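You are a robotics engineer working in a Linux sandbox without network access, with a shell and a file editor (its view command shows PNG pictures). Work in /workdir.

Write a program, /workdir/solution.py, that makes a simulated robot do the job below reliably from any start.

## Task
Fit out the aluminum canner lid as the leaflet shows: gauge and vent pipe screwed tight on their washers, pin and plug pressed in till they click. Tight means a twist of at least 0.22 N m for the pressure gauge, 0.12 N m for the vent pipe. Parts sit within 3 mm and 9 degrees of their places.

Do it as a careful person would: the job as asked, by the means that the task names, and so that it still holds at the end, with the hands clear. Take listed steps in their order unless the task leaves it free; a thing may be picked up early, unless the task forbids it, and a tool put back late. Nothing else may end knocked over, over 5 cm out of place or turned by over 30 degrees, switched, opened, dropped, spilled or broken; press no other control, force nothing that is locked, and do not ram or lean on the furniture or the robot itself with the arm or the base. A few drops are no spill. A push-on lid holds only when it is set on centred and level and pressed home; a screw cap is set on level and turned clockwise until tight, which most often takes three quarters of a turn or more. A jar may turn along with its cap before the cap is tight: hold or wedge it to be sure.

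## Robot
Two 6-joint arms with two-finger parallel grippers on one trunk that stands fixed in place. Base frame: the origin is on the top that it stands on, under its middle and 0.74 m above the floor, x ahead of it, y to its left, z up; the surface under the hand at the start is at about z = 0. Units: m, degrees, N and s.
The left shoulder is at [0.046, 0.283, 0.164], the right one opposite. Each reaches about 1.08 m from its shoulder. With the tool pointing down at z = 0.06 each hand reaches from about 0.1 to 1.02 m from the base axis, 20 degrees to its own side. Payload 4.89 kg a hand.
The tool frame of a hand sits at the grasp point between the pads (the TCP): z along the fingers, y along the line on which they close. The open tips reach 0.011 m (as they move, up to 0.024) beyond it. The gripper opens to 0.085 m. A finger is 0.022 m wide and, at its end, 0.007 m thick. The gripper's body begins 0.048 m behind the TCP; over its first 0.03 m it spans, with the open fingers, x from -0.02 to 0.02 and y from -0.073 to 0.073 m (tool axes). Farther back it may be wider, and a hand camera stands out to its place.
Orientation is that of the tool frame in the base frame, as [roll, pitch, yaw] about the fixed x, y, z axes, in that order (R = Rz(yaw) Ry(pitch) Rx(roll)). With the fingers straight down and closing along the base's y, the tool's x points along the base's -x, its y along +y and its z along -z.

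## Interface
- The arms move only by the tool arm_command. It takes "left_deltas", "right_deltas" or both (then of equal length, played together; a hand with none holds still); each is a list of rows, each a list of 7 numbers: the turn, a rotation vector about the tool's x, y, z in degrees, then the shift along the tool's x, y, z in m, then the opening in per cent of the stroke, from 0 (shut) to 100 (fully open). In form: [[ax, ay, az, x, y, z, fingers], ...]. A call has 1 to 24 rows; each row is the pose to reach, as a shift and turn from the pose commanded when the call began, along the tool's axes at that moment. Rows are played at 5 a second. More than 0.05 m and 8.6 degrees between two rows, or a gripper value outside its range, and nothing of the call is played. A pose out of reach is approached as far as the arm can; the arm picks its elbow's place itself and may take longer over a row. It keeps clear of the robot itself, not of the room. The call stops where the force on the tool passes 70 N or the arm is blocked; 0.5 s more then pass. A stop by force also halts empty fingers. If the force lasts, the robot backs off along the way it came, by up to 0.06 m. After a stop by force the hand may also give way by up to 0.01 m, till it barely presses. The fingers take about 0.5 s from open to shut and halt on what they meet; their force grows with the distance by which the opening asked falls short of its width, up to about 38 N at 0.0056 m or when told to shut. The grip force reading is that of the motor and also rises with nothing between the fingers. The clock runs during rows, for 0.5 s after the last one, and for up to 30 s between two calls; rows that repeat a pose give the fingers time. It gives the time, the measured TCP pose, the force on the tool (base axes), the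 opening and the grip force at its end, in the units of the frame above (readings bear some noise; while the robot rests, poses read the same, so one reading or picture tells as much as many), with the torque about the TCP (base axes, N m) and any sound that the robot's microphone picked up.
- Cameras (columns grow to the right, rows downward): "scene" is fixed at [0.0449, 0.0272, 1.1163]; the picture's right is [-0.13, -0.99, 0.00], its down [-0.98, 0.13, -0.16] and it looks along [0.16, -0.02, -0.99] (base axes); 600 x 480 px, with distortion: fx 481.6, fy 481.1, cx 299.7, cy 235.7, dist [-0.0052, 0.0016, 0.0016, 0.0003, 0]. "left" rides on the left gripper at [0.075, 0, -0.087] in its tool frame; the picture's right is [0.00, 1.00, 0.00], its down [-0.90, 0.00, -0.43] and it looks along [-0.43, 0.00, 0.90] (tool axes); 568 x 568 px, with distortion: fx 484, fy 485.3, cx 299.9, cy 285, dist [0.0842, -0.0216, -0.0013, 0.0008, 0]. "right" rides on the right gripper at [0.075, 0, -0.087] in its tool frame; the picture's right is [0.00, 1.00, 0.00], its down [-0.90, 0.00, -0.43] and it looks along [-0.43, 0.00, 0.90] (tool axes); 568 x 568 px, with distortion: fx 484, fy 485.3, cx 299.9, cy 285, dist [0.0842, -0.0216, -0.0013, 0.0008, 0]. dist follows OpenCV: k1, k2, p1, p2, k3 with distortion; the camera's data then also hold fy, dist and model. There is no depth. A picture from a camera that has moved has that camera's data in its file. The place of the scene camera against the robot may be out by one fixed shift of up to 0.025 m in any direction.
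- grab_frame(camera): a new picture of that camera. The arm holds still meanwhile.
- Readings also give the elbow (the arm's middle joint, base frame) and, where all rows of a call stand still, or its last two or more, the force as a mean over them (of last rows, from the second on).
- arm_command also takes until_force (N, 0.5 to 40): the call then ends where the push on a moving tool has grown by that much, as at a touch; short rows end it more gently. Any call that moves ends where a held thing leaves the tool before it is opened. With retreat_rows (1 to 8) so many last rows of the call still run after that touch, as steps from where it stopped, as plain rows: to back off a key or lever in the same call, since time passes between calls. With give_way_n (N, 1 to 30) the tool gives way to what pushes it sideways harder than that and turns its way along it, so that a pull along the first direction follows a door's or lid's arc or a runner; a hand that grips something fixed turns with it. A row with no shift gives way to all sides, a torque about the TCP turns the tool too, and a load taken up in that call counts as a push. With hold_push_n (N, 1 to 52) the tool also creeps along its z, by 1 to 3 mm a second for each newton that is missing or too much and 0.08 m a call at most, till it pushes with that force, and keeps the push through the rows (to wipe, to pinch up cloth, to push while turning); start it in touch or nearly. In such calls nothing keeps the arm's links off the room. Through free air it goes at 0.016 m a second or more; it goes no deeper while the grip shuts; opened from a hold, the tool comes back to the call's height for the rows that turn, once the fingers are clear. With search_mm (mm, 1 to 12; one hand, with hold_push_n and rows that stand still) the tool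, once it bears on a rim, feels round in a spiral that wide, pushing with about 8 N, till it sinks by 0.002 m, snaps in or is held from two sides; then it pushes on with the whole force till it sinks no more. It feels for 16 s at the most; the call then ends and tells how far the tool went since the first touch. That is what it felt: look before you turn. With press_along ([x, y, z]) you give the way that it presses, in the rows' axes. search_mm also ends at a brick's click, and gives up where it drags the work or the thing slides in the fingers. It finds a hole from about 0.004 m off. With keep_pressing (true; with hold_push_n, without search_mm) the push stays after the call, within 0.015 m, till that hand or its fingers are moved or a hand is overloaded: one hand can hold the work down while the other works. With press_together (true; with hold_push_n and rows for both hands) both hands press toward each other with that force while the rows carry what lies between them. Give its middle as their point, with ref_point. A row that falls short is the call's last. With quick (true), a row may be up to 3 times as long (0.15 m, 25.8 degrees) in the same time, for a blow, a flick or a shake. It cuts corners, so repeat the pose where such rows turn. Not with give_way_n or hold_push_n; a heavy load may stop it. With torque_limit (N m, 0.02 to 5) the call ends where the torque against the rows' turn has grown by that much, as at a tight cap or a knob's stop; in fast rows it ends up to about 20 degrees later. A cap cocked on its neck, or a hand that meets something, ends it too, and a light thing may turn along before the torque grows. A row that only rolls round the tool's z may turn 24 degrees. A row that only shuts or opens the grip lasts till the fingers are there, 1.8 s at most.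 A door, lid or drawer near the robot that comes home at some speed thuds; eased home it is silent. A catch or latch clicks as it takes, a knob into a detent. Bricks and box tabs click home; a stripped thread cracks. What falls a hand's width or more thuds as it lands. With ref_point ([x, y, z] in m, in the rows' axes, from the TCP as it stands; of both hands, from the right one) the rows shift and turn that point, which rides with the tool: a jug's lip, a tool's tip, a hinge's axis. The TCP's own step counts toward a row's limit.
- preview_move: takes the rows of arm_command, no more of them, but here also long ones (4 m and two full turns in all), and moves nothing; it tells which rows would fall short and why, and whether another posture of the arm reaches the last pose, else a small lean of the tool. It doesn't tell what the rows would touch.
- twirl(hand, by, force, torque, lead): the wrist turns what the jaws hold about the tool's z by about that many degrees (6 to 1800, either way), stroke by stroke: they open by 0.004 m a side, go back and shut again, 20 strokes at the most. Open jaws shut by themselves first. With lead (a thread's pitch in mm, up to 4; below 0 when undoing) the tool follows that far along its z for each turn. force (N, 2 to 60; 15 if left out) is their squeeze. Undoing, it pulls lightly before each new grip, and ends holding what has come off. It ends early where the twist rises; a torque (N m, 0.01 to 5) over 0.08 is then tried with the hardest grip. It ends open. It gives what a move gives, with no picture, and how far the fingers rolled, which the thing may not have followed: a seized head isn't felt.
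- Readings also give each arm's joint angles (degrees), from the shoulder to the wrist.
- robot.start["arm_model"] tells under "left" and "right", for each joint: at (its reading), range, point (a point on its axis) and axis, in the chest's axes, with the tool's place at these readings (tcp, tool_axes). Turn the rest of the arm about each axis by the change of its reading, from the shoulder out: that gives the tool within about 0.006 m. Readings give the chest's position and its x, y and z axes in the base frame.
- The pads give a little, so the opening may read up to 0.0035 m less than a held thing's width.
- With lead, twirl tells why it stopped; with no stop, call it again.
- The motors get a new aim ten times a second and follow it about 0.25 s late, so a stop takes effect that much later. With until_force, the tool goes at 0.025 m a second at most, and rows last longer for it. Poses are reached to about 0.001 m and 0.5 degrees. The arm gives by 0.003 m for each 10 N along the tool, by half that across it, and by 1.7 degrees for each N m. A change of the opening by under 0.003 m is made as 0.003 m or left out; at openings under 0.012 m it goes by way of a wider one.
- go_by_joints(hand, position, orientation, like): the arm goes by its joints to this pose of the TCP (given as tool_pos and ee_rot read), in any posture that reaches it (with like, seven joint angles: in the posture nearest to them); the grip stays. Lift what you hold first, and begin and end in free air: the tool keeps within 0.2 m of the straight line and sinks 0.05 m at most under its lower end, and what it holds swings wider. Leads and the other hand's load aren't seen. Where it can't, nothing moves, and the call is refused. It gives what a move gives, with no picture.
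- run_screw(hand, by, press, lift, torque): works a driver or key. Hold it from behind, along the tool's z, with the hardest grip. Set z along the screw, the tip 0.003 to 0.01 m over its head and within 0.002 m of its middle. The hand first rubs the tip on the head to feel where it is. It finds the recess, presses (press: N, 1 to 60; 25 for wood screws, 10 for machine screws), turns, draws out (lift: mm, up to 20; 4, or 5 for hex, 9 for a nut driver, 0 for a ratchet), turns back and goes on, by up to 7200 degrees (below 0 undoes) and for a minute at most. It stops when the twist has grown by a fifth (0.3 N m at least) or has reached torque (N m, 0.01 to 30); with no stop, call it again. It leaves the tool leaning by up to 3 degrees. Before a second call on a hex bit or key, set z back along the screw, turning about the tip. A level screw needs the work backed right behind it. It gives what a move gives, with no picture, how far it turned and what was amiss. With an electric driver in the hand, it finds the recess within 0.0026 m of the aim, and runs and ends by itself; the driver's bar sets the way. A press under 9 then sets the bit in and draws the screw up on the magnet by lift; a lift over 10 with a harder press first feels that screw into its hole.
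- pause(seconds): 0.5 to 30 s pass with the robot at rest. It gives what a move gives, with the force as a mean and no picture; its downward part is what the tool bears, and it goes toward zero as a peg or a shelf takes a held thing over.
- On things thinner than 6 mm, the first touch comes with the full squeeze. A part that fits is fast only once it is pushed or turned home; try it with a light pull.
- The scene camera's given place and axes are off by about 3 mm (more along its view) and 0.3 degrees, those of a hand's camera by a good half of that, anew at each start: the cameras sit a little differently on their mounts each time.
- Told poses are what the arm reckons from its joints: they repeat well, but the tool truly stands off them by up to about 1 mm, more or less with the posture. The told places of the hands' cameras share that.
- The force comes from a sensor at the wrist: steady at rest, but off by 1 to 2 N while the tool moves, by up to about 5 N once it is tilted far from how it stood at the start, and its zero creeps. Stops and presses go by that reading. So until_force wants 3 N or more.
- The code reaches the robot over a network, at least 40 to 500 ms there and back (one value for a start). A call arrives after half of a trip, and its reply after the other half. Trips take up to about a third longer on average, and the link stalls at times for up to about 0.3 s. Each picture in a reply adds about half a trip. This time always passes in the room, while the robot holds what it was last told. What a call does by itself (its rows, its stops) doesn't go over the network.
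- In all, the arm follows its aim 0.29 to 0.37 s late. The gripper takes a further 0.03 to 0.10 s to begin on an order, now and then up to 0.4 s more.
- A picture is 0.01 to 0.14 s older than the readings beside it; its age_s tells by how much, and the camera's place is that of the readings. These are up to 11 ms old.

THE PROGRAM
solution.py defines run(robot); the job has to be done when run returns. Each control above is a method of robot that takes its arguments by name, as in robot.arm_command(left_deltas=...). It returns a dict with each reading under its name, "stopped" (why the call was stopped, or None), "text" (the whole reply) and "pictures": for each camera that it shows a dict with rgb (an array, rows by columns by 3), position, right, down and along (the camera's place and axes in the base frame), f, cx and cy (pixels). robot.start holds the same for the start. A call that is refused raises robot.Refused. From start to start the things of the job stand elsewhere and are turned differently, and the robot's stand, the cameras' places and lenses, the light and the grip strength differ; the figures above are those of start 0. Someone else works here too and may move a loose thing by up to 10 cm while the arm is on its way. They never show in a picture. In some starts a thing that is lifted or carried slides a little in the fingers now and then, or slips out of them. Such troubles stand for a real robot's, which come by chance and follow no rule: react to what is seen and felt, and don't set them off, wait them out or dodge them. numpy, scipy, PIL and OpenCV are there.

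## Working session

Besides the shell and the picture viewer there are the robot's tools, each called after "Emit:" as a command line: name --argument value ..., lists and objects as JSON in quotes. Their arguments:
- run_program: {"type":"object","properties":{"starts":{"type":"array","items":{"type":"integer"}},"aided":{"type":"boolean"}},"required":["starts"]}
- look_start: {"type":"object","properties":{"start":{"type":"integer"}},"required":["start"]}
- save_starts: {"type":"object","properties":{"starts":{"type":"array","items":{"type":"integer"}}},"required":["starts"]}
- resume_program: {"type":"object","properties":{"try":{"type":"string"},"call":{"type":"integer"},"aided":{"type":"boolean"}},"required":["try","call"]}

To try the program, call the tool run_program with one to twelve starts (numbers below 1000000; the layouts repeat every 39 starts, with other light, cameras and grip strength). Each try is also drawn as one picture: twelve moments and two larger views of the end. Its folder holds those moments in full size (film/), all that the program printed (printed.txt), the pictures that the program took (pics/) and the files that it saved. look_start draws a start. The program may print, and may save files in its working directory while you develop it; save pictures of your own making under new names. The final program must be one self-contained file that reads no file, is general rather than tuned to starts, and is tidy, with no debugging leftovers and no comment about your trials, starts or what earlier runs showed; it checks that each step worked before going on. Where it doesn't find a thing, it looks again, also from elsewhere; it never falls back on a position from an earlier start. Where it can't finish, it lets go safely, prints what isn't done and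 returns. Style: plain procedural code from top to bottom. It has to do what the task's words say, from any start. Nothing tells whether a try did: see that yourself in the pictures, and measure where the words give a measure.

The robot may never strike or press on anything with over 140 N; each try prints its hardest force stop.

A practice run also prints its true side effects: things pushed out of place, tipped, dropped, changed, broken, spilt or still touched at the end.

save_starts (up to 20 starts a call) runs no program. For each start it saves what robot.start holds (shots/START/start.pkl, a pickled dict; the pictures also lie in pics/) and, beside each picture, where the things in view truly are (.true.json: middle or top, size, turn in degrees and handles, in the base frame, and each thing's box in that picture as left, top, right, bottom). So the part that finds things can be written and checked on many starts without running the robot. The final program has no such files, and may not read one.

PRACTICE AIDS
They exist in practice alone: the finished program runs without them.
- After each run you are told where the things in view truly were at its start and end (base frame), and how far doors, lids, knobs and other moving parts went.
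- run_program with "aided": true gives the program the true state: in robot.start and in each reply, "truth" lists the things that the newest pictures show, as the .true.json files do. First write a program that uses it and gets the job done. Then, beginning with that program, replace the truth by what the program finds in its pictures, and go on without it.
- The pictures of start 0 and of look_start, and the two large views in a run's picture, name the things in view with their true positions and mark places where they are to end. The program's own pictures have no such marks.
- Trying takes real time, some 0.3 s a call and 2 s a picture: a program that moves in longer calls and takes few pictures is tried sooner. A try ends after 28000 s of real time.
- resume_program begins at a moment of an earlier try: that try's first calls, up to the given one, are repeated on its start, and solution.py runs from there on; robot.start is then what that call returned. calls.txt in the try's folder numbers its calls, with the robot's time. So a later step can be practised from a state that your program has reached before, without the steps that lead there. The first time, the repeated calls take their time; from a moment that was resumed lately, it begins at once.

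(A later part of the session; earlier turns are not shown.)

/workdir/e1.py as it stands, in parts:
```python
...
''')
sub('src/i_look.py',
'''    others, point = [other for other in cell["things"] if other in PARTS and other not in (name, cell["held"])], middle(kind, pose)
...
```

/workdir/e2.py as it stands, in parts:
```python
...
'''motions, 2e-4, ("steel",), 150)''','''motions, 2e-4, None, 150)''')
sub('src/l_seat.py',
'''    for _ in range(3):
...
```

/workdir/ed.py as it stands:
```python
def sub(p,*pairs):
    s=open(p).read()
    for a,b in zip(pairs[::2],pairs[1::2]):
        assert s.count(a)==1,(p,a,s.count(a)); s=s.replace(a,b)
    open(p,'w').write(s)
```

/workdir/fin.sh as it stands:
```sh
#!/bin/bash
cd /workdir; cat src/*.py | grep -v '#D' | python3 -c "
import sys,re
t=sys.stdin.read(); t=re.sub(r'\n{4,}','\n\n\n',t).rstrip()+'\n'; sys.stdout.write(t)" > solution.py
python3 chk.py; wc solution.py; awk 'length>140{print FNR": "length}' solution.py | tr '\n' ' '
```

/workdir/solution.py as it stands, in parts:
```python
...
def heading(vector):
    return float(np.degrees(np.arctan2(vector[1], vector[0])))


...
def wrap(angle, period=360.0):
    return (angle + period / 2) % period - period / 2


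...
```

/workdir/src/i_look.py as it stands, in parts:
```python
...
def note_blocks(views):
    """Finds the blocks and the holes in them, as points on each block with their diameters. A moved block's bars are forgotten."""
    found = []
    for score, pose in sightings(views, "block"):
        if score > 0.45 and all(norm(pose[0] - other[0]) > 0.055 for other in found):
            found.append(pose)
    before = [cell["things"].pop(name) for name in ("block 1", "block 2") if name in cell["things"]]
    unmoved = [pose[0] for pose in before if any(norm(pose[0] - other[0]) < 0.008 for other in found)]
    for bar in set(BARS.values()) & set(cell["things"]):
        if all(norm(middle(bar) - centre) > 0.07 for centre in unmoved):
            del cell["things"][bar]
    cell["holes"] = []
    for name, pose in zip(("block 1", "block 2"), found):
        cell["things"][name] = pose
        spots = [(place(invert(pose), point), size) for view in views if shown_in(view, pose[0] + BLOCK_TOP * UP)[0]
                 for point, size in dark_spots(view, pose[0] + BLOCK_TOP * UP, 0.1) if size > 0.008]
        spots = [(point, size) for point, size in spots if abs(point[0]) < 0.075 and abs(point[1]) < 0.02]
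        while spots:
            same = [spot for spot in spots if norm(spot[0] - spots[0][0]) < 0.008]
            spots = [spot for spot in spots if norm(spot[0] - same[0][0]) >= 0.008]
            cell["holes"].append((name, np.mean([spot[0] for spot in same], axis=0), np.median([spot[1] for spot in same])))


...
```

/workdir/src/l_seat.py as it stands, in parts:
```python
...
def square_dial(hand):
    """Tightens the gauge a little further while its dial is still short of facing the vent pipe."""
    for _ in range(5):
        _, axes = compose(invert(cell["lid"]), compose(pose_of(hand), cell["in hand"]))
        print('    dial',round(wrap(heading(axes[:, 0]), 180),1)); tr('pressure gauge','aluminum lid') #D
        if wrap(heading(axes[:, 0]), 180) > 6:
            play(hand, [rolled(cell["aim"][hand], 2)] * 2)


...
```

```bash
cd /workdir; python3 - <<'E'
from ed import sub
sub('src/l_seat.py','if wrap(heading(axes[:, 0]), 180) > 6:','if wrap(heading(axes[:, 0]), 180) > 5:','''still short of facing the vent pipe."""
    for _ in range(5):''','''still short of facing the vent pipe."""
    for _ in range(6):''')
sub('src/i_look.py','"""Finds the blocks and the holes in them, as points on each block with their diameters. A moved block\'s bars are forgotten."""','"""Finds the blocks and their holes, as points on each block with diameters. The bars of a moved block are forgotten."""')
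E
./fin.sh | tail -2; echo; cp solution.py old/solution_060.py; diff old/solution_045.py solution.py
```

```text
unused: ['run']
 2001 12676 97742 solution.py

835c835,836
< LID_TOP, LID_RADIUS, HANDLE_TOP, BLOCK_TOP = 0.030, 0.135, 0.024, 0.018
---
> LID_TOP, LID_RADIUS, HANDLE_TOP, BLOCK_TOP, BAR_TOP = 0.030, 0.135, 0.024, 0.018, 0.026
> BARS = {"blue washer": "bar 1", "red washer": "bar 2"}
992,993c993,994
<             if "washer" in kind and spot[2] == BLOCK_TOP and "bar 1" not in cell["things"]:
<                 spot[2] += 0.008
---
>             if kind in BARS and spot[2] == BLOCK_TOP and BARS[kind] not in cell["things"]:
>                 spot[2] = BAR_TOP
1086c1087
<     """Whether a sighting is of something else that is known."""
---
>     """Whether a sighting is of something else that is known. The washers are not mistaken for each other."""
1088c1089
<     for other in set(cell["things"]) & set(PARTS) - {name, cell["held"]}:
---
>     for other in set(cell["things"]) & set(PARTS) - {name, cell["held"], *(BARS if name in BARS else ())}:
1127c1128
<     """Finds the blocks and the holes in them, as points on each block with their diameters."""
---
>     """Finds the blocks and their holes, as points on each block with diameters. The bars of a moved block are forgotten."""
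1132,1133c1133,1137
<     for name in [name for name in cell["things"] if kind_of(name) in ("block", "bar")]:
<         del cell["things"][name]
---
>     before = [cell["things"].pop(name) for name in ("block 1", "block 2") if name in cell["things"]]
>     unmoved = [pose[0] for pose in before if any(norm(pose[0] - other[0]) < 0.008 for other in found)]
>     for bar in set(BARS.values()) & set(cell["things"]):
>         if all(norm(middle(bar) - centre) > 0.07 for centre in unmoved):
>             del cell["things"][bar]
1147,1154c1151,1160
<     """A washer that lies above a block has a bar under it, across the block."""
<     for number, washer in (("1", "blue washer"), ("2", "red washer")):
<         pose = cell["things"].get(washer)
<         for name, block in list(cell["things"].items()):
<             if pose and kind_of(name) == "block" and washer not in cell["fitted"]:
<                 along, across, _ = place(invert(block), pose[0])
<                 if abs(along) < 0.085 and abs(across) < 0.03:
<                     cell["things"]["bar " + number] = place(block, [along, 0, BLOCK_TOP]), block[1]
---
>     """A washer that lies well above a block has a bar under it, across the block; one that lies lower has none."""
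>     things = cell["things"]
>     for (washer, bar), block in itertools.product(BARS.items(), ("block 1", "block 2")):
>         if washer in things and block in things:
>             along, across, height = place(invert(things[block]), things[washer][0])
>             if abs(along) < 0.085 and abs(across) < 0.03 and height > BAR_TOP - MM:
>                 things[bar] = place(things[block], [along, 0, BLOCK_TOP]), things[block][1]
>                 things[washer] = things[washer][0], things[block][1]
>             elif bar in things and distance_to(solids_of("bar", things[bar])[0], middle(washer)) < 0:
>                 del things[bar]
1192,1193c1198,1201
<     cues = cues_at(point)
<     rough = [pose for view in views for _, pose in scan(view, kind, support(point), 0.025, cues)]
---
>     cues, spots = cues_at(point), [support(point)]
>     if kind in BARS and spots[0][2] in (BLOCK_TOP, BAR_TOP):
>         spots = [np.r_[point[:2], top] for top in (BLOCK_TOP, BAR_TOP)]
>     rough = [pose for view in views for spot in spots for _, pose in scan(view, kind, spot, 0.025, cues)]
1198c1206
<     if leaning[0][0] < 0.7 and "washer" not in kind:
---
>     if leaning[0][0] < 0.7:
1203c1211
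<     return best if best[0] > score + (0.05 if cues else 0.11) and "washer" not in kind else (score, pose)
---
>     return best if best[0] > score + (0.05 if cues else 0.11) else (score, pose)
1215,1217c1223
<     score, pose = measure(views, kind, point)
<     bars = [bar for other, bar in cell["things"].items() if kind_of(other) == "bar" and norm(bar[0] - pose[0]) < 0.025]
<     return score, (pose[0], bars[0][1]) if bars and "washer" in kind else pose
---
>     return measure(views, kind, point)
1228c1234
<                 return
---
>                 return note_bars()
1342c1348
<         for spin in ALONG_BAR if "washer" in kind and HANDLE_TOP < spot[2] < LID_TOP else grip_line[3]:
---
>         for spin in ALONG_BAR if kind in BARS and spot[2] == BAR_TOP else grip_line[3]:
1476c1482,1483
<         glide(hand, backed(tool, 0.004))
---
>         # The tips feel for the ground beside a washer, unless it is propped up or lies on a recess's rim.
>         propped = pose[0][2] > support(pose[0])[2] + MM
1478c1485,1486
<         there = approach(hand, backed(tool, 0.0025 if on_rim else -0.004), 0.001) < 0.007
---
>         glide(hand, backed(tool, 0.004))
>         there = approach(hand, backed(tool, 0.001 if propped else 0.0025 if on_rim else -0.004), 0.001) < 0.007
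1495c1503
<     cell.update({"held": name, "holder": hand, "in hand": invert(grasp["later"]), "grip width": reached})
---
>     cell.update({"held": name, "holder": hand, "in hand": invert(grasp["later"]), "grip width": reached, "missed": []})
1686c1694,1695
<         if grasp is None:
---
>         if grasp is None or len(cell["missed"]) > 2:
>             cell["missed"] = []
1721c1730
<     return [(position, axes @ turn("z", yaw)) for yaw in ([10] if name == "gauge" else YAWS)]
---
>     return [(position, axes @ turn("z", yaw)) for yaw in ([22] if name == "gauge" else YAWS)]
1815,1817c1824,1827
< def twist_on(hand):
<     """The mean of some readings of the torque about the upright, since a tight grip chatters."""
<     return float(np.mean([play(hand, [cell["aim"][hand]])[hand + "_ft_torque"][2] for _ in range(6)]))
---
> def twist_on(hand, angle=0):
>     """The torque about the upright after a turn by an angle, as the mean of some readings, since a tight grip chatters."""
>     tool = rolled(cell["aim"][hand], angle)
>     return float(np.mean([play(hand, [tool] * rows)[hand + "_ft_torque"][2] for rows in (2, 1, 1, 1, 1, 1, 1)]))
1821c1831
<     """Turns on by small steps, till some steps beyond where the part first bears its twist at rest; whether it does."""
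---
>     """Turns on by small steps, till the part has borne its twist at rest after three of them; whether it has."""
1824,1826c1834,1835
<         play(hand, [rolled(cell["aim"][hand], 2)] * 2)
<         twists.append(twist_on(hand) - free)
<         if sum(twist > 0.9 * TWISTS[cell["held"]] for twist in twists) == 4:
---
>         twists.append(twist_on(hand, 2) - free)
>         if sum(twist > TWISTS[cell["held"]] for twist in twists) == 3:
1830a1840,1847
> def square_dial(hand):
>     """Tightens the gauge a little further while its dial is still short of facing the vent pipe."""
>     for _ in range(6):
>         _, axes = compose(invert(cell["lid"]), compose(pose_of(hand), cell["in hand"]))
>         if wrap(heading(axes[:, 0]), 180) > 5:
>             play(hand, [rolled(cell["aim"][hand], 2)] * 2)
> 
> 
1860a1878
>             square_dial(hand)
```

Emit:
run_program --starts '[436,437,438,439,440,441,442,443,444,445,446,447]'

```text
start 436: the program ran to its end; ended at 1255 s after 534 calls; force stops 0; side effects: none; picture: runs/060_start436/film.png
truly, at the start (base frame, m): aluminum lid middle [0.325, -0.105, 0.016], turned 174.0 degrees; red washer middle [0.41, -0.451, 0.028], turned -102.0 degrees; blue washer middle [0.359, -0.44, 0.028], turned -102.0 degrees; weight regulator middle [0.38, -0.296, 0.024], turned 176.0 degrees; weight ring middle [0.313, 0.203, 0.005], turned 163.0 degrees; weight ring middle [0.35, 0.312, 0.005], turned 148.0 degrees; pressure gauge middle [0.473, 0.258, 0.012], turned 73.0 degrees; vent pipe middle [0.472, 0.116, 0.009], turned 44.0 degrees; lock pin middle [0.15, 0.257, 0.009], turned 158.0 degrees; safety plug middle [0.443, -0.322, 0.01], turned -165.0 degrees; leaflet middle [0.652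, -0.143, 0.133], turned -93.0 degrees; fitting block middle [0.34, 0.1, 0.009], turned -90.0 degrees
truly, at the end (base frame, m): aluminum lid middle [0.324, -0.105, 0.016], turned 174.0 degrees; weight regulator middle [0.329, -0.058, 0.072], turned -177.0 degrees; weight ring middle [0.329, -0.058, 0.068], turned 142.0 degrees; weight ring middle [0.329, -0.058, 0.058], turned 128.0 degrees; pressure gauge middle [0.319, -0.146, 0.063], turned -178.0 degrees; lock pin middle [0.398, -0.108, 0.031], turned 68.0 degrees; safety plug middle [0.25, -0.094, 0.032], turned -156.0 degrees
Setback with the blue washer: the blue washer has dropped.
The lid is fitted out.

start 437: the program ran to its end; ended at 1420 s after 554 calls; force stops 0; side effects: none; picture: runs/060_start437/film.png
truly, at the start (base frame, m): aluminum lid middle [0.249, -0.059, 0.016], turned -87.0 degrees; red washer middle [0.289, -0.311, 0.028], turned -90.0 degrees; blue washer middle [0.237, -0.311, 0.028], turned -90.0 degrees; weight regulator middle [0.431, -0.328, 0.024], turned 179.0 degrees; weight ring middle [0.439, 0.357, 0.005], turned -138.0 degrees; weight ring middle [0.274, 0.38, 0.005], turned -31.0 degrees; pressure gauge middle [0.509, 0.259, 0.012], turned 22.0 degrees; vent pipe middle [0.429, 0.021, 0.009], turned 161.0 degrees; lock pin middle [0.503, -0.009, 0.009], turned -140.0 degrees; safety plug middle [0.432, -0.156, 0.01], turned 144.0 degrees; leaflet middle [0.633, -0.184, 0.133], turned -90.0 degrees; fitting block middle [0.34, 0.2, 0.009], turned -90.0 degrees
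truly, at the end (base frame, m): aluminum lid middle [0.247, -0.06, 0.016], turned -87.0 degrees; red washer middle [0.289, -0.058, 0.031], turned -113.0 degrees; weight regulator middle [0.199, -0.062, 0.072], turned -178.0 degrees; weight ring middle [0.2, -0.062, 0.058], turned 165.0 degrees; weight ring middle [0.199, -0.062, 0.068], turned -43.0 degrees; pressure gauge middle [0.289, -0.058, 0.063], turned -83.0 degrees; lock pin middle [0.239, 0.014, 0.03], turned 28.0 degrees; safety plug middle [0.247, -0.134, 0.031], turned 133.0 degrees
The lid is fitted out.

start 438: the program ran to its end; ended at 3377 s after 1024 calls; force stops 0; side effects: none; picture: runs/060_start438/film.png
truly, at the start (base frame, m): aluminum lid middle [0.233, -0.094, 0.016], turned 0.0 degrees; red washer middle [0.336, -0.351, 0.028], turned -96.0 degrees; blue washer middle [0.284, -0.345, 0.028], turned -96.0 degrees; weight regulator middle [0.292, -0.463, 0.024], turned -85.0 degrees; weight ring middle [0.166, 0.315, 0.005], turned 0.0 degrees; weight ring middle [0.223, 0.24, 0.005], turned 150.0 degrees; pressure gauge middle [0.311, 0.087, 0.012], turned 105.0 degrees; vent pipe middle [0.081, 0.106, 0.009], turned -93.0 degrees; lock pin middle [0.314, 0.345, 0.009], turned -29.0 degrees; safety plug middle [0.258, -0.264, 0.01], turned -123.0 degrees; leaflet middle [0.593, 0.039, 0.133], turned -108.0 degrees; fitting block middle [0.29, 0.15, 0.009], turned -90.0 degrees
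truly, at the end (base frame, m): aluminum lid middle [0.231, -0.093, 0.016], turned 0.0 degrees; weight regulator middle [0.231, -0.141, 0.072], turned 1.0 degrees; weight ring middle [0.23, -0.141, 0.068], turned 78.0 degrees; weight ring middle [0.231, -0.141, 0.058], turned 119.0 degrees; pressure gauge middle [0.232, -0.051, 0.063], turned 5.0 degrees; lock pin middle [0.157, -0.096, 0.03], turned 36.0 degrees; safety plug middle [0.305, -0.097, 0.031], turned -108.0 degrees
Setback with the pin: the pin cannot be got into the right grip.
Setback with the pin: the pin cannot be got into the right grip.
Setback with the pin: the pin cannot be got into the right grip.
Setback with the pin: the pin cannot be got into the right grip.
Setback with the regulator: the regulator has slipped in the fingers.
Setback with the ring 2: the ring 2 has dropped.
Setback with the ring 2: the ring 2 has dropped.
Setback with the ring 2: the ring 2 has dropped.
Setback with the ring 2: the ring 2 is no longer where it was.
The lid is fitted out.

start 439: the program ran to its end; ended at 1163 s after 528 calls; force stops 0; side effects: none; picture: runs/060_start439/film.png
truly, at the start (base frame, m): aluminum lid middle [0.292, -0.146, 0.016], turned 10.0 degrees; red washer middle [0.404, -0.393, 0.028], turned -93.0 degrees; blue washer middle [0.353, -0.39, 0.028], turned -93.0 degrees; weight regulator middle [0.459, -0.496, 0.024], turned 59.0 degrees; weight ring middle [0.522, 0.129, 0.005], turned 126.0 degrees; weight ring middle [0.21, 0.08, 0.005], turned -3.0 degrees; pressure gauge middle [0.373, 0.213, 0.012], turned -179.0 degrees; vent pipe middle [0.555, 0.05, 0.009], turned 74.0 degrees; lock pin middle [0.19, 0.178, 0.009], turned 83.0 degrees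; safety plug middle [0.38, -0.495, 0.01], turned 34.0 degrees; fitting block middle [0.34, 0.1, 0.009], turned -90.0 degrees; leaflet middle [0.676, -0.198, 0.133], turned -94.0 degrees; washer block middle [0.353, -0.39, 0.013], turned -93.0 degrees
truly, at the end (base frame, m): aluminum lid middle [0.29, -0.147, 0.016], turned 10.0 degrees; red washer middle [0.282, -0.106, 0.031], turned -32.0 degrees; weight regulator middle [0.298, -0.195, 0.072], turned 115.0 degrees; weight ring middle [0.298, -0.194, 0.068], turned 92.0 degrees; weight ring middle [0.298, -0.194, 0.058], turned -7.0 degrees; pressure gauge middle [0.282, -0.106, 0.063], turned 15.0 degrees; lock pin middle [0.218, -0.164, 0.03], turned 116.0 degrees; safety plug middle [0.363, -0.138, 0.032], turned 90.0 degrees
Setback with the vent: the vent is no longer where it was.
The lid is fitted out.

start 440: the program ran to its end; ended at 929 s after 406 calls; force stops 0; side effects: none; picture: runs/060_start440/film.png
truly, at the start (base frame, m): aluminum lid middle [0.402, -0.04, 0.016], turned -79.0 degrees; red washer middle [0.402, -0.28, 0.028], turned -82.0 degrees; blue washer middle [0.35, -0.287, 0.028], turned -82.0 degrees; weight regulator middle [0.237, -0.379, 0.024], turned 109.0 degrees; weight ring middle [0.205, 0.332, 0.005], turned 109.0 degrees; weight ring middle [0.448, 0.303, 0.005], turned 163.0 degrees; pressure gauge middle [0.163, 0.218, 0.012], turned 149.0 degrees; vent pipe middle [0.369, 0.28, 0.009], turned -128.0 degrees; safety plug middle [0.345, -0.392, 0.01], turned -143.0 degrees; leaflet middle [0.697, -0.099, 0.133], turned -90.0 degrees; washer block middle [0.35, -0.287, 0.013], turned -82.0 degrees
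truly, at the end (base frame, m): aluminum lid middle [0.401, -0.04, 0.016], turned -79.0 degrees; weight regulator middle [0.203, -0.33, 0.014], turned -33.0 degrees; weight ring middle [0.205, 0.332, 0.005], turned 109.0 degrees; washer block middle [0.35, -0.287, 0.013], turned -82.0 degrees
Setback with the regulator: the regulator has slipped in the fingers.
Setback with the regulator: a pose is out of the left arm's reach.
Setback with the regulator: a pose is out of the left arm's reach.
Setback with the regulator: a pose is out of the left arm's reach.
Setback with the regulator: a pose is out of the left arm's reach.
Setback with the regulator: a pose is out of the left arm's reach.
Setback with the regulator: a pose is out of the left arm's reach.
Setback with the regulator: a pose is out of the left arm's reach.
Setback in clearing the hands: a pose is out of the left arm's reach.
Setback in clearing the hands: the regulator has dropped.
Not done: regulator, ring 1, ring 2.

start 441: the program ran to its end; ended at 1406 s after 550 calls; force stops 0; side effects: none; picture: runs/060_start441/film.png
truly, at the start (base frame, m): aluminum lid middle [0.278, 0.006, 0.016], turned -2.0 degrees; red washer middle [0.442, -0.201, 0.028], turned -80.0 degrees; blue washer middle [0.39, -0.21, 0.028], turned -80.0 degrees; weight regulator middle [0.248, -0.318, 0.024], turned -144.0 degrees; weight ring middle [0.289, 0.217, 0.005], turned 79.0 degrees; weight ring middle [0.398, 0.449, 0.005], turned -36.0 degrees; pressure gauge middle [0.595, 0.274, 0.012], turned -148.0 degrees; vent pipe middle [0.23, 0.449, 0.009], turned -119.0 degrees; lock pin middle [0.221, 0.203, 0.009], turned 173.0 degrees; safety plug middle [0.206, -0.212, 0.01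], turned -156.0 degrees; leaflet middle [0.669, -0.025, 0.133], turned -93.0 degrees; washer block middle [0.39, -0.21, 0.013], turned -80.0 degrees; fitting block middle [0.34, 0.3, 0.009], turned -90.0 degrees
truly, at the end (base frame, m): aluminum lid middle [0.276, 0.004, 0.016], turned -3.0 degrees; red washer middle [0.279, 0.046, 0.031], turned -49.0 degrees; weight regulator middle [0.273, -0.044, 0.072], turned -95.0 degrees; weight ring middle [0.273, -0.043, 0.058], turned 55.0 degrees; weight ring middle [0.273, -0.044, 0.068], turned -114.0 degrees; pressure gauge middle [0.278, 0.045, 0.063], turned 2.0 degrees; lock pin middle [0.202, 0.004, 0.03], turned -124.0 degrees; safety plug middle [0.35, -0.004, 0.031], turned -145.0 degrees
Setback with the regulator: the regulator has dropped.
Setback with the ring 1: the ring 1 has dropped.
The lid is fitted out.

start 442: the program ran to its end; ended at 1854 s after 797 calls; force stops 0; side effects: none; picture: runs/060_start442/film.png
truly, at the start (base frame, m): aluminum lid middle [0.324, -0.086, 0.016], turned -84.0 degrees; red washer middle [0.371, -0.312, 0.028], turned -90.0 degrees; weight ring middle [0.357, 0.34, 0.005], turned 89.0 degrees; weight ring middle [0.329, 0.278, 0.005], turned 116.0 degrees; pressure gauge middle [0.118, 0.259, 0.012], turned -27.0 degrees; vent pipe middle [0.105, 0.011, 0.009], turned -4.0 degrees; lock pin middle [0.193, 0.261, 0.009], turned -22.0 degrees; safety plug middle [0.133, -0.177, 0.01], turned -170.0 degrees; leaflet middle [0.627, -0.002, 0.133], turned -90.0 degrees; washer block middle [0.319, -0.313, 0.013], turned -90.0 degrees
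truly, at the end (base frame, m): aluminum lid middle [0.321, -0.087, 0.016], turned -84.0 degrees; red washer middle [0.363, -0.082, 0.031], turned -112.0 degrees; weight regulator middle [0.274, -0.092, 0.072], turned 126.0 degrees; weight ring middle [0.274, -0.091, 0.068], turned 26.0 degrees; weight ring middle [0.274, -0.091, 0.058], turned 75.0 degrees; pressure gauge middle [0.362, -0.083, 0.063], turned -79.0 degrees; lock pin middle [0.31, -0.013, 0.03], turned 45.0 degrees; safety plug middle [0.325, -0.161, 0.032], turned -150.0 degrees
Setback with the pin: the pin has dropped.
Setback with the vent: the vent has dropped.
Setback with the regulator: the regulator has dropped.
Setback with the ring 1: the fingers missed the ring 1.
Setback with the ring 1: the ring 1 has dropped.
Setback with the ring 1: the ring 1 has dropped.
Setback with the ring 1: the ring 1 has dropped.
Setback with the ring 2: the ring 2 has dropped.
The lid is fitted out.

start 443: the program ran to its end; ended at 1260 s after 505 calls; force stops 0; side effects: none; picture: runs/060_start443/film.png
truly, at the start (base frame, m): aluminum lid middle [0.356, -0.046, 0.016], turned -81.0 degrees; red washer middle [0.403, -0.34, 0.028], turned -105.0 degrees; blue washer middle [0.353, -0.326, 0.028], turned -105.0 degrees; weight regulator middle [0.159, -0.135, 0.024], turned -99.0 degrees; weight ring middle [0.343, 0.342, 0.005], turned 49.0 degrees; weight ring middle [0.294, 0.414, 0.005], turned 73.0 degrees; pressure gauge middle [0.462, 0.187, 0.041], turned -111.0 degrees; vent pipe middle [0.19, 0.37, 0.009], turned -134.0 degrees; lock pin middle [0.248, 0.317, 0.009], turned 86.0 degrees; safety plug middle [0.16, -0.324, 0.01], turned 29.0 degrees; leaflet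 middle [0.64, -0.136, 0.133], turned -89.0 degrees; washer block middle [0.353, -0.326, 0.013], turned -105.0 degrees
truly, at the end (base frame, m): weight ring middle [0.307, -0.054, 0.068], turned 52.0 degrees
The lid is fitted out.

start 444: the program ran to its end; ended at 860 s after 330 calls; force stops 0; side effects: none; picture: runs/060_start444/film.png
truly, at the start (base frame, m): aluminum lid middle [0.387, 0.082, 0.016], turned -92.0 degrees; red washer middle [0.335, -0.159, 0.028], turned -59.0 degrees; blue washer middle [0.291, -0.186, 0.028], turned -59.0 degrees; weight regulator middle [0.512, -0.144, 0.024], turned -74.0 degrees; weight ring middle [0.18, 0.35, 0.005], turned 71.0 degrees; weight ring middle [0.315, 0.51, 0.005], turned -36.0 degrees; pressure gauge middle [0.434, 0.408, 0.012], turned -53.0 degrees; vent pipe middle [0.254, 0.418, 0.009], turned -26.0 degrees; lock pin middle [0.195, 0.237, 0.009], turned 96.0 degrees; fitting block middle [0.34, 0.3, 0.009], turned -90.0 degrees; leaflet middle [0.678, -0.08, 0.133], turned -97.0 degrees; washer block middle [0.291, -0.186, 0.013], turned -59.0 degrees
truly, at the end (base frame, m): aluminum lid middle [0.387, 0.082, 0.016], turned -91.0 degrees; red washer middle [0.429, 0.08, 0.032], turned -102.0 degrees; weight regulator middle [0.512, -0.144, 0.024], turned -74.0 degrees; weight ring middle [0.18, 0.35, 0.005], turned 71.0 degrees; weight ring middle [0.315, 0.51, 0.005], turned -36.0 degrees; pressure gauge middle [0.4, 0.491, 0.012], turned -51.0 degrees; vent pipe middle [0.339, 0.083, 0.046], turned -145.0 degrees; lock pin middle [0.384, 0.156, 0.03], turned 27.0 degrees; safety plug middle [0.381, 0.008, 0.031], turned 146.0 degrees
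Setback with the gauge: the gauge is no longer where it was.
Setback with the gauge: there is no hole to stand the gauge in.
Setback with the gauge: there is no hole to stand the gauge in.
Setback with the gauge: there is no hole to stand the gauge in.
Setback with the gauge: there is no hole to stand the gauge in.
Setback with the gauge: there is no hole to stand the gauge in.
Setback with the gauge: there is no hole to stand the gauge in.
Setback with the gauge: there is no hole to stand the gauge in.
Not done: gauge, regulator, ring 1, ring 2.

start 445: the program ran to its end; ended at 1462 s after 647 calls; force stops 0; side effects: none; picture: runs/060_start445/film.png
truly, at the start (base frame, m): aluminum lid middle [0.302, 0.049, 0.016], turned -81.0 degrees; red washer middle [0.24, -0.221, 0.028], turned -91.0 degrees; blue washer middle [0.188, -0.22, 0.028], turned -91.0 degrees; weight regulator middle [0.288, -0.3, 0.024], turned -82.0 degrees; weight ring middle [0.257, 0.396, 0.005], turned 161.0 degrees; weight ring middle [0.065, 0.275, 0.005], turned -88.0 degrees; pressure gauge middle [0.412, 0.296, 0.012], turned -62.0 degrees; vent pipe middle [0.049, 0.113, 0.009], turned 19.0 degrees; lock pin middle [0.34, 0.379, 0.009], turned 52.0 degrees; leaflet middle [0.595, 0.081, 0.133], turned -85.0 degrees; fitting block middle [0.24, 0.3, 0.009], turned -90.0 degrees; washer block middle [0.188, -0.22, 0.013], turned -91.0 degrees
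truly, at the end (base frame, m): aluminum lid middle [0.301, 0.048, 0.016], turned -81.0 degrees; red washer middle [0.343, 0.054, 0.031], turned -106.0 degrees; weight regulator middle [0.254, 0.04, 0.072], turned -72.0 degrees; weight ring middle [0.254, 0.04, 0.068], turned -32.0 degrees; weight ring middle [0.254, 0.039, 0.058], turned -142.0 degrees; pressure gauge middle [0.342, 0.054, 0.063], turned -75.0 degrees; lock pin middle [0.286, 0.12, 0.03], turned -35.0 degrees; safety plug middle [0.309, -0.026, 0.032], turned -67.0 degrees
Setback with the pin: the fingers missed the pin.
Setback with the vent: the vent has dropped.
Setback with the ring 2: the ring 2 has dropped.
The lid is fitted out.

start 446: the program ran to its end; ended at 1788 s after 724 calls; force stops 0; side effects: none; picture: runs/060_start446/film.png
truly, at the start (base frame, m): aluminum lid middle [0.278, -0.11, 0.016], turned -178.0 degrees; red washer middle [0.371, -0.364, 0.028], turned -90.0 degrees; blue washer middle [0.319, -0.363, 0.028], turned -90.0 degrees; weight regulator middle [0.38, -0.479, 0.024], turned -42.0 degrees; weight ring middle [0.461, 0.256, 0.005], turned -11.0 degrees; weight ring middle [0.077, 0.283, 0.005], turned -37.0 degrees; pressure gauge middle [0.112, 0.277, 0.017], turned 51.0 degrees; vent pipe middle [0.515, 0.094, 0.009], turned 5.0 degrees; lock pin middle [0.362, 0.278, 0.009], turned 54.0 degrees; safety plug middle [0.22, -0.283, 0.01], turned -50.0 degrees; leaflet middle [0.591, -0.18, 0.133], turned -86.0 degrees; fitting block middle [0.29, 0.15, 0.009], turned -90.0 degrees; washer block middle [0.319, -0.363, 0.013], turned -90.0 degrees
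truly, at the end (base frame, m): aluminum lid middle [0.275, -0.11, 0.016], turned -178.0 degrees; red washer middle [0.277, -0.152, 0.031], turned -130.0 degrees; weight regulator middle [0.274, -0.062, 0.072], turned 34.0 degrees; weight ring middle [0.275, -0.062, 0.058], turned -68.0 degrees; weight ring middle [0.275, -0.062, 0.068], turned -155.0 degrees; pressure gauge middle [0.277, -0.152, 0.063], turned -173.0 degrees; safety plug middle [0.201, -0.109, 0.032], turned -32.0 degrees
Setback with the plug: the fingers missed the plug.
Setback with the blue washer: the blue washer has dropped.
Setback with the vent: the vent has dropped.
Setback with the gauge: the gauge does not go in.
The lid is fitted out.

start 447: the program ran to its end; ended at 1635 s after 613 calls; force stops 0; side effects: none; picture: runs/060_start447/film.png
truly, at the start (base frame, m): aluminum lid middle [0.38, -0.046, 0.016], turned -93.0 degrees; red washer middle [0.472, -0.318, 0.028], turned -93.0 degrees; blue washer middle [0.42, -0.315, 0.028], turned -93.0 degrees; weight regulator middle [0.155, -0.046, 0.024], turned -124.0 degrees; weight ring middle [0.544, 0.223, 0.005], turned -158.0 degrees; weight ring middle [0.414, 0.295, 0.005], turned 12.0 degrees; pressure gauge middle [0.212, 0.386, 0.012], turned -84.0 degrees; vent pipe middle [0.25, 0.309, 0.009], turned 148.0 degrees; lock pin middle [0.312, 0.287, 0.009], turned -85.0 degrees; leaflet middle [0.686, -0.047, 0.133], turned -95.0 degrees; washer block middle [0.42, -0.315, 0.013], turned -93.0 degrees; fitting block middle [0.34, 0.2, 0.009], turned -90.0 degrees
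truly, at the end (base frame, m): aluminum lid middle [0.378, -0.046, 0.016], turned -93.0 degrees; red washer middle [0.42, -0.048, 0.031], turned -65.0 degrees; weight regulator middle [0.33, -0.044, 0.072], turned -112.0 degrees; weight ring middle [0.329, -0.043, 0.068], turned 169.0 degrees; weight ring middle [0.33, -0.044, 0.058], turned -32.0 degrees; pressure gauge middle [0.419, -0.048, 0.063], turned -88.0 degrees; lock pin middle [0.377, 0.028, 0.03], turned 94.0 degrees; safety plug middle [0.371, -0.12, 0.031], turned -151.0 degrees
Setback with the gauge: the gauge is no longer where it was.
The lid is fitted out.
```

```bash
cd /workdir; for s in 440 444 438; do wc -l runs/060_start$s/calls.txt; ls runs/060_start$s/pics | grep png | sort -n | tail -22 | tr '\n' ' '; echo; done; tail -25 runs/060_start440/calls.txt | tr '\n' '|'; echo; tail -25 runs/060_start444/calls.txt | tr '\n' '|'
```

```text
406 runs/060_start440/calls.txt
208_left.png 210_left.png 212_left.png 220_right.png 228_right.png 238_right.png 240_right.png 242_right.png 249_right.png 298_right.png 300_right.png 303_right.png 311_right.png 313_right.png 322_right.png 324_right.png 326_right.png 330_right.png 337_right.png 439_right.png 446_left.png 449_left.png 
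330 runs/060_start444/calls.txt
325_right.png 327_right.png 329_right.png 331_right.png 337_left.png 340_left.png 342_left.png 344_left.png 347_left.png 349_left.png 351_left.png 353_left.png 356_left.png 358_left.png 360_left.png 362_left.png 364_left.png 366_left.png 368_left.png 370_left.png 372_left.png 374_left.png 
1024 runs/060_start438/calls.txt
1024_left.png 1026_left.png 1028_left.png 1030_left.png 1036_right.png 1038_right.png 1040_right.png 1042_right.png 1045_right.png 1047_right.png 1049_right.png 1051_right.png 1053_right.png 1055_right.png 1057_right.png 1059_right.png 1061_right.png 1063_right.png 1070_left.png 1076_left.png 1085_left.png 1087_left.png 
382 867.2 s arm_command|383 868.4 s arm_command|384 869.6 s arm_command|385 871.0 s arm_command|386 872.2 s arm_command|387 873.4 s arm_command|388 874.6 s arm_command|389 876.3 s arm_command|390 878.3 s arm_command|391 882.1 s arm_command|392 882.2 s grab_frame|393 889.1 s arm_command|394 891.2 s arm_command|395 897.4 s arm_command|396 903.0 s arm_command|397 906.5 s arm_command|398 906.6 s grab_frame|399 914.8 s arm_command|400 918.6 s arm_command|401 918.8 s grab_frame|402 920.3 s arm_command|403 922.3 s arm_command|404 923.7 s arm_command|405 926.0 s arm_command|406 928.8 s arm_command|
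306 801.3 s grab_frame|307 807.0 s arm_command|308 807.2 s grab_frame|309 810.0 s arm_command|310 810.3 s grab_frame|311 815.7 s arm_command|312 816.0 s grab_frame|313 818.8 s arm_command|314 819.0 s grab_frame|315 824.4 s arm_command|316 824.7 s grab_frame|317 827.5 s arm_command|318 827.7 s grab_frame|319 833.2 s arm_command|320 833.4 s grab_frame|321 836.2 s arm_command|322 836.4 s grab_frame|323 841.9 s arm_command|324 842.1 s grab_frame|325 845.0 s arm_command|326 845.3 s grab_frame|327 850.7 s arm_command|328 851.0 s grab_frame|329 857.8 s arm_command|330 859.5 s arm_command|
```

View /workdir/runs/060_start440/film.png

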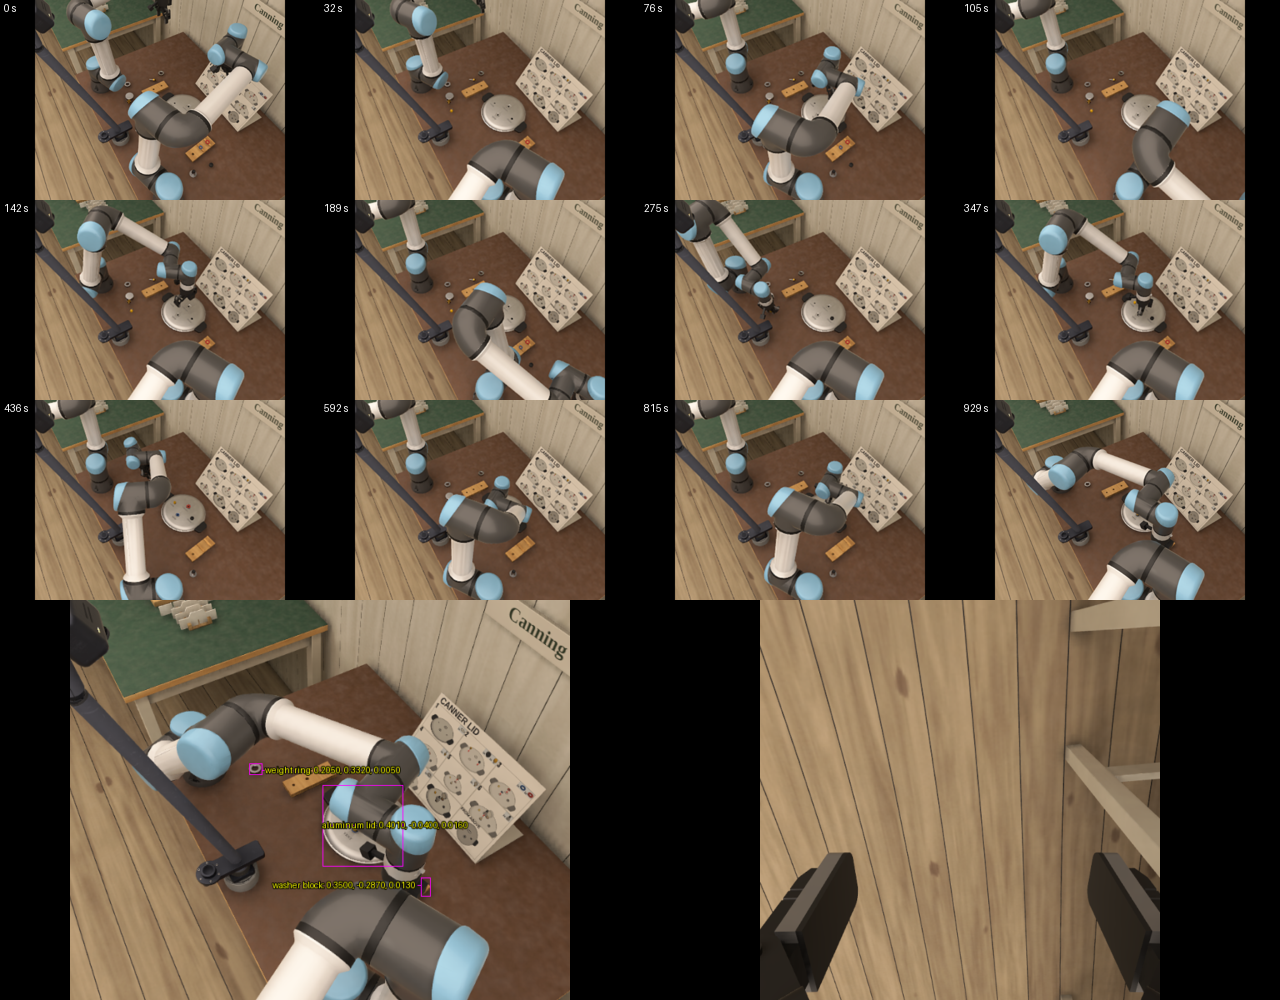

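View /workdir/runs/060_start444/film.png

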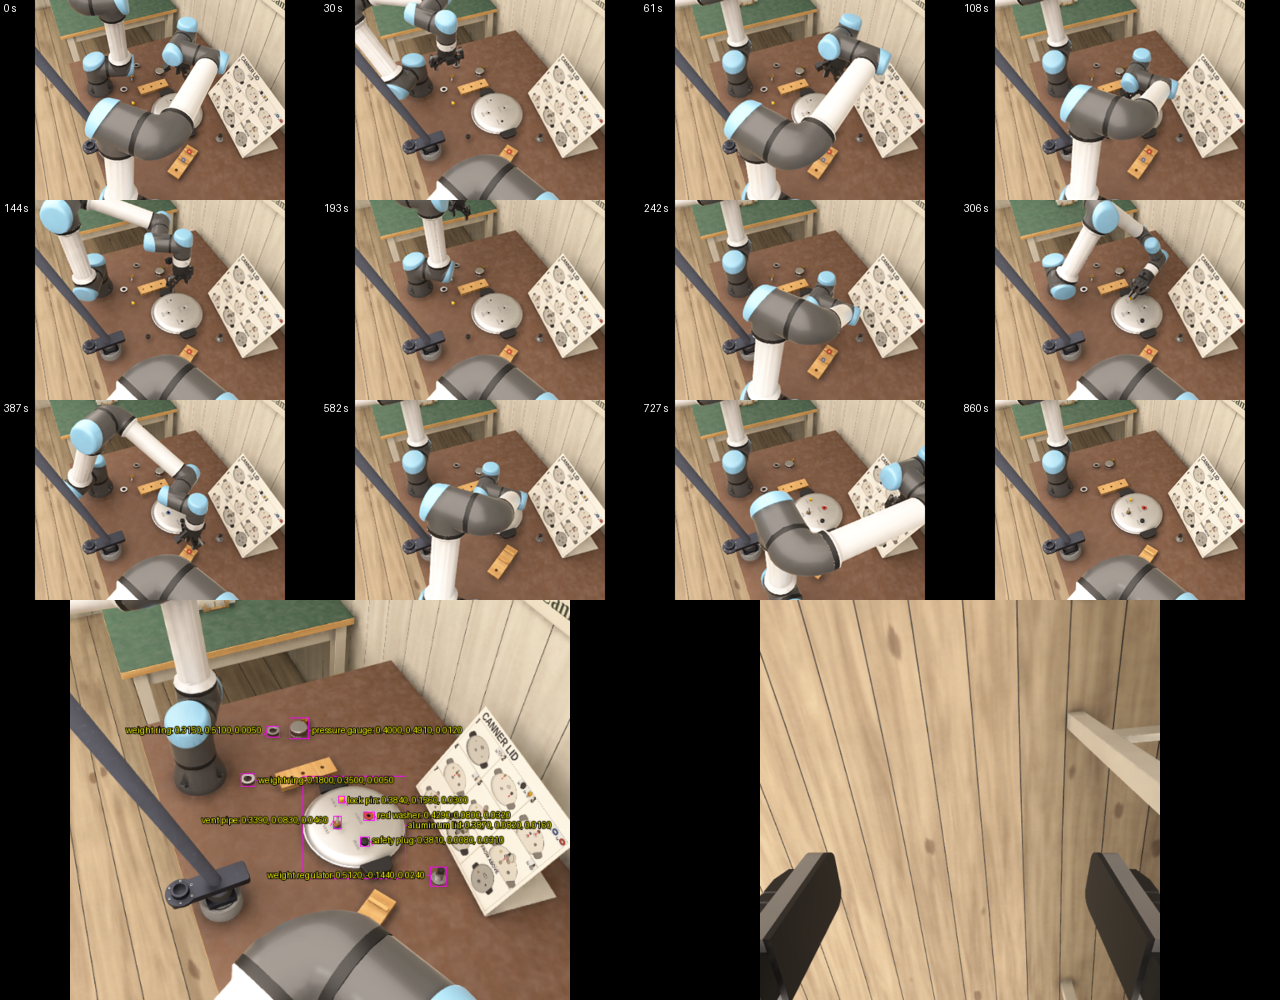

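```bash
cd /workdir; P=runs/060_start444/pics; ls $P | grep png | sort -n | tr '\n' ' ' | sed 's/.png//g'; echo; cat $P/374_left.json | head -c 900; echo; grep -n grab runs/060_start444/calls.txt | cut -d: -f1 | tr '\n' ' '; cat data.py | head -40
```

```text
000_left 000_right 000_scene 010_left 012_left 015_left 017_left 026_right 029_right 031_right 034_right 038_right 041_right 043_right 046_right 048_right 051_right 053_right 056_right 065_left 067_left 070_left 072_left 074_left 077_left 079_left 082_left 085_left 087_left 094_right 101_right 122_right 125_right 132_left 140_left 161_left 163_left 167_left 177_left 183_left 185_left 187_left 190_left 199_left 206_left 208_left 210_left 217_right 225_right 235_right 237_right 239_right 252_right 306_right 313_left 319_right 321_right 325_right 327_right 329_right 331_right 337_left 340_left 342_left 344_left 347_left 349_left 351_left 353_left 356_left 358_left 360_left 362_left 364_left 366_left 368_left 370_left 372_left 374_left 
{"position": [0.3243, 0.5343, 0.1919], "right": [0.4967, 0.8679, -0.0039], "down": [0.7825, -0.4459, 0.4345], "along": [0.3755, -0.2189, -0.9006], "f": 484.0, "cx": 299.9, "cy": 285.0, "fy": 485.3, "dist": [0.0842, -0.0216, -0.0013, 0.0008, 0], "model": "radial", "age_s": 0.112}
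7 9 11 13 19 21 23 25 28 30 32 34 36 38 40 42 48 50 52 54 56 58 60 62 64 66 71 77 96 98 104 111 130 132 135 144 150 152 154 156 165 171 173 175 181 188 197 199 201 213 264 270 276 278 281 283 285 287 293 295 297 299 302 304 306 308 310 312 314 316 318 320 322 324 326 328 import pickle,glob,json,numpy as np,cv2,logs,os
from scipy.spatial.transform import Rotation
def frames(d):
    L=logs.load(d); now=L[0][2]; out=[]
    for i,(n,k,r) in enumerate(L):
        if n=='grab_frame':
            h=k['camera']
            if h=='scene': continue
            pic=r['pictures'].get(h) if r['pictures'] else None
            out.append(dict(i=i,hand=h,now=now,pic=pic,truth=r.get('truth'),dir=d,reply=r))
        elif n!='preview_move': now=r
    return L[0][2],out
```

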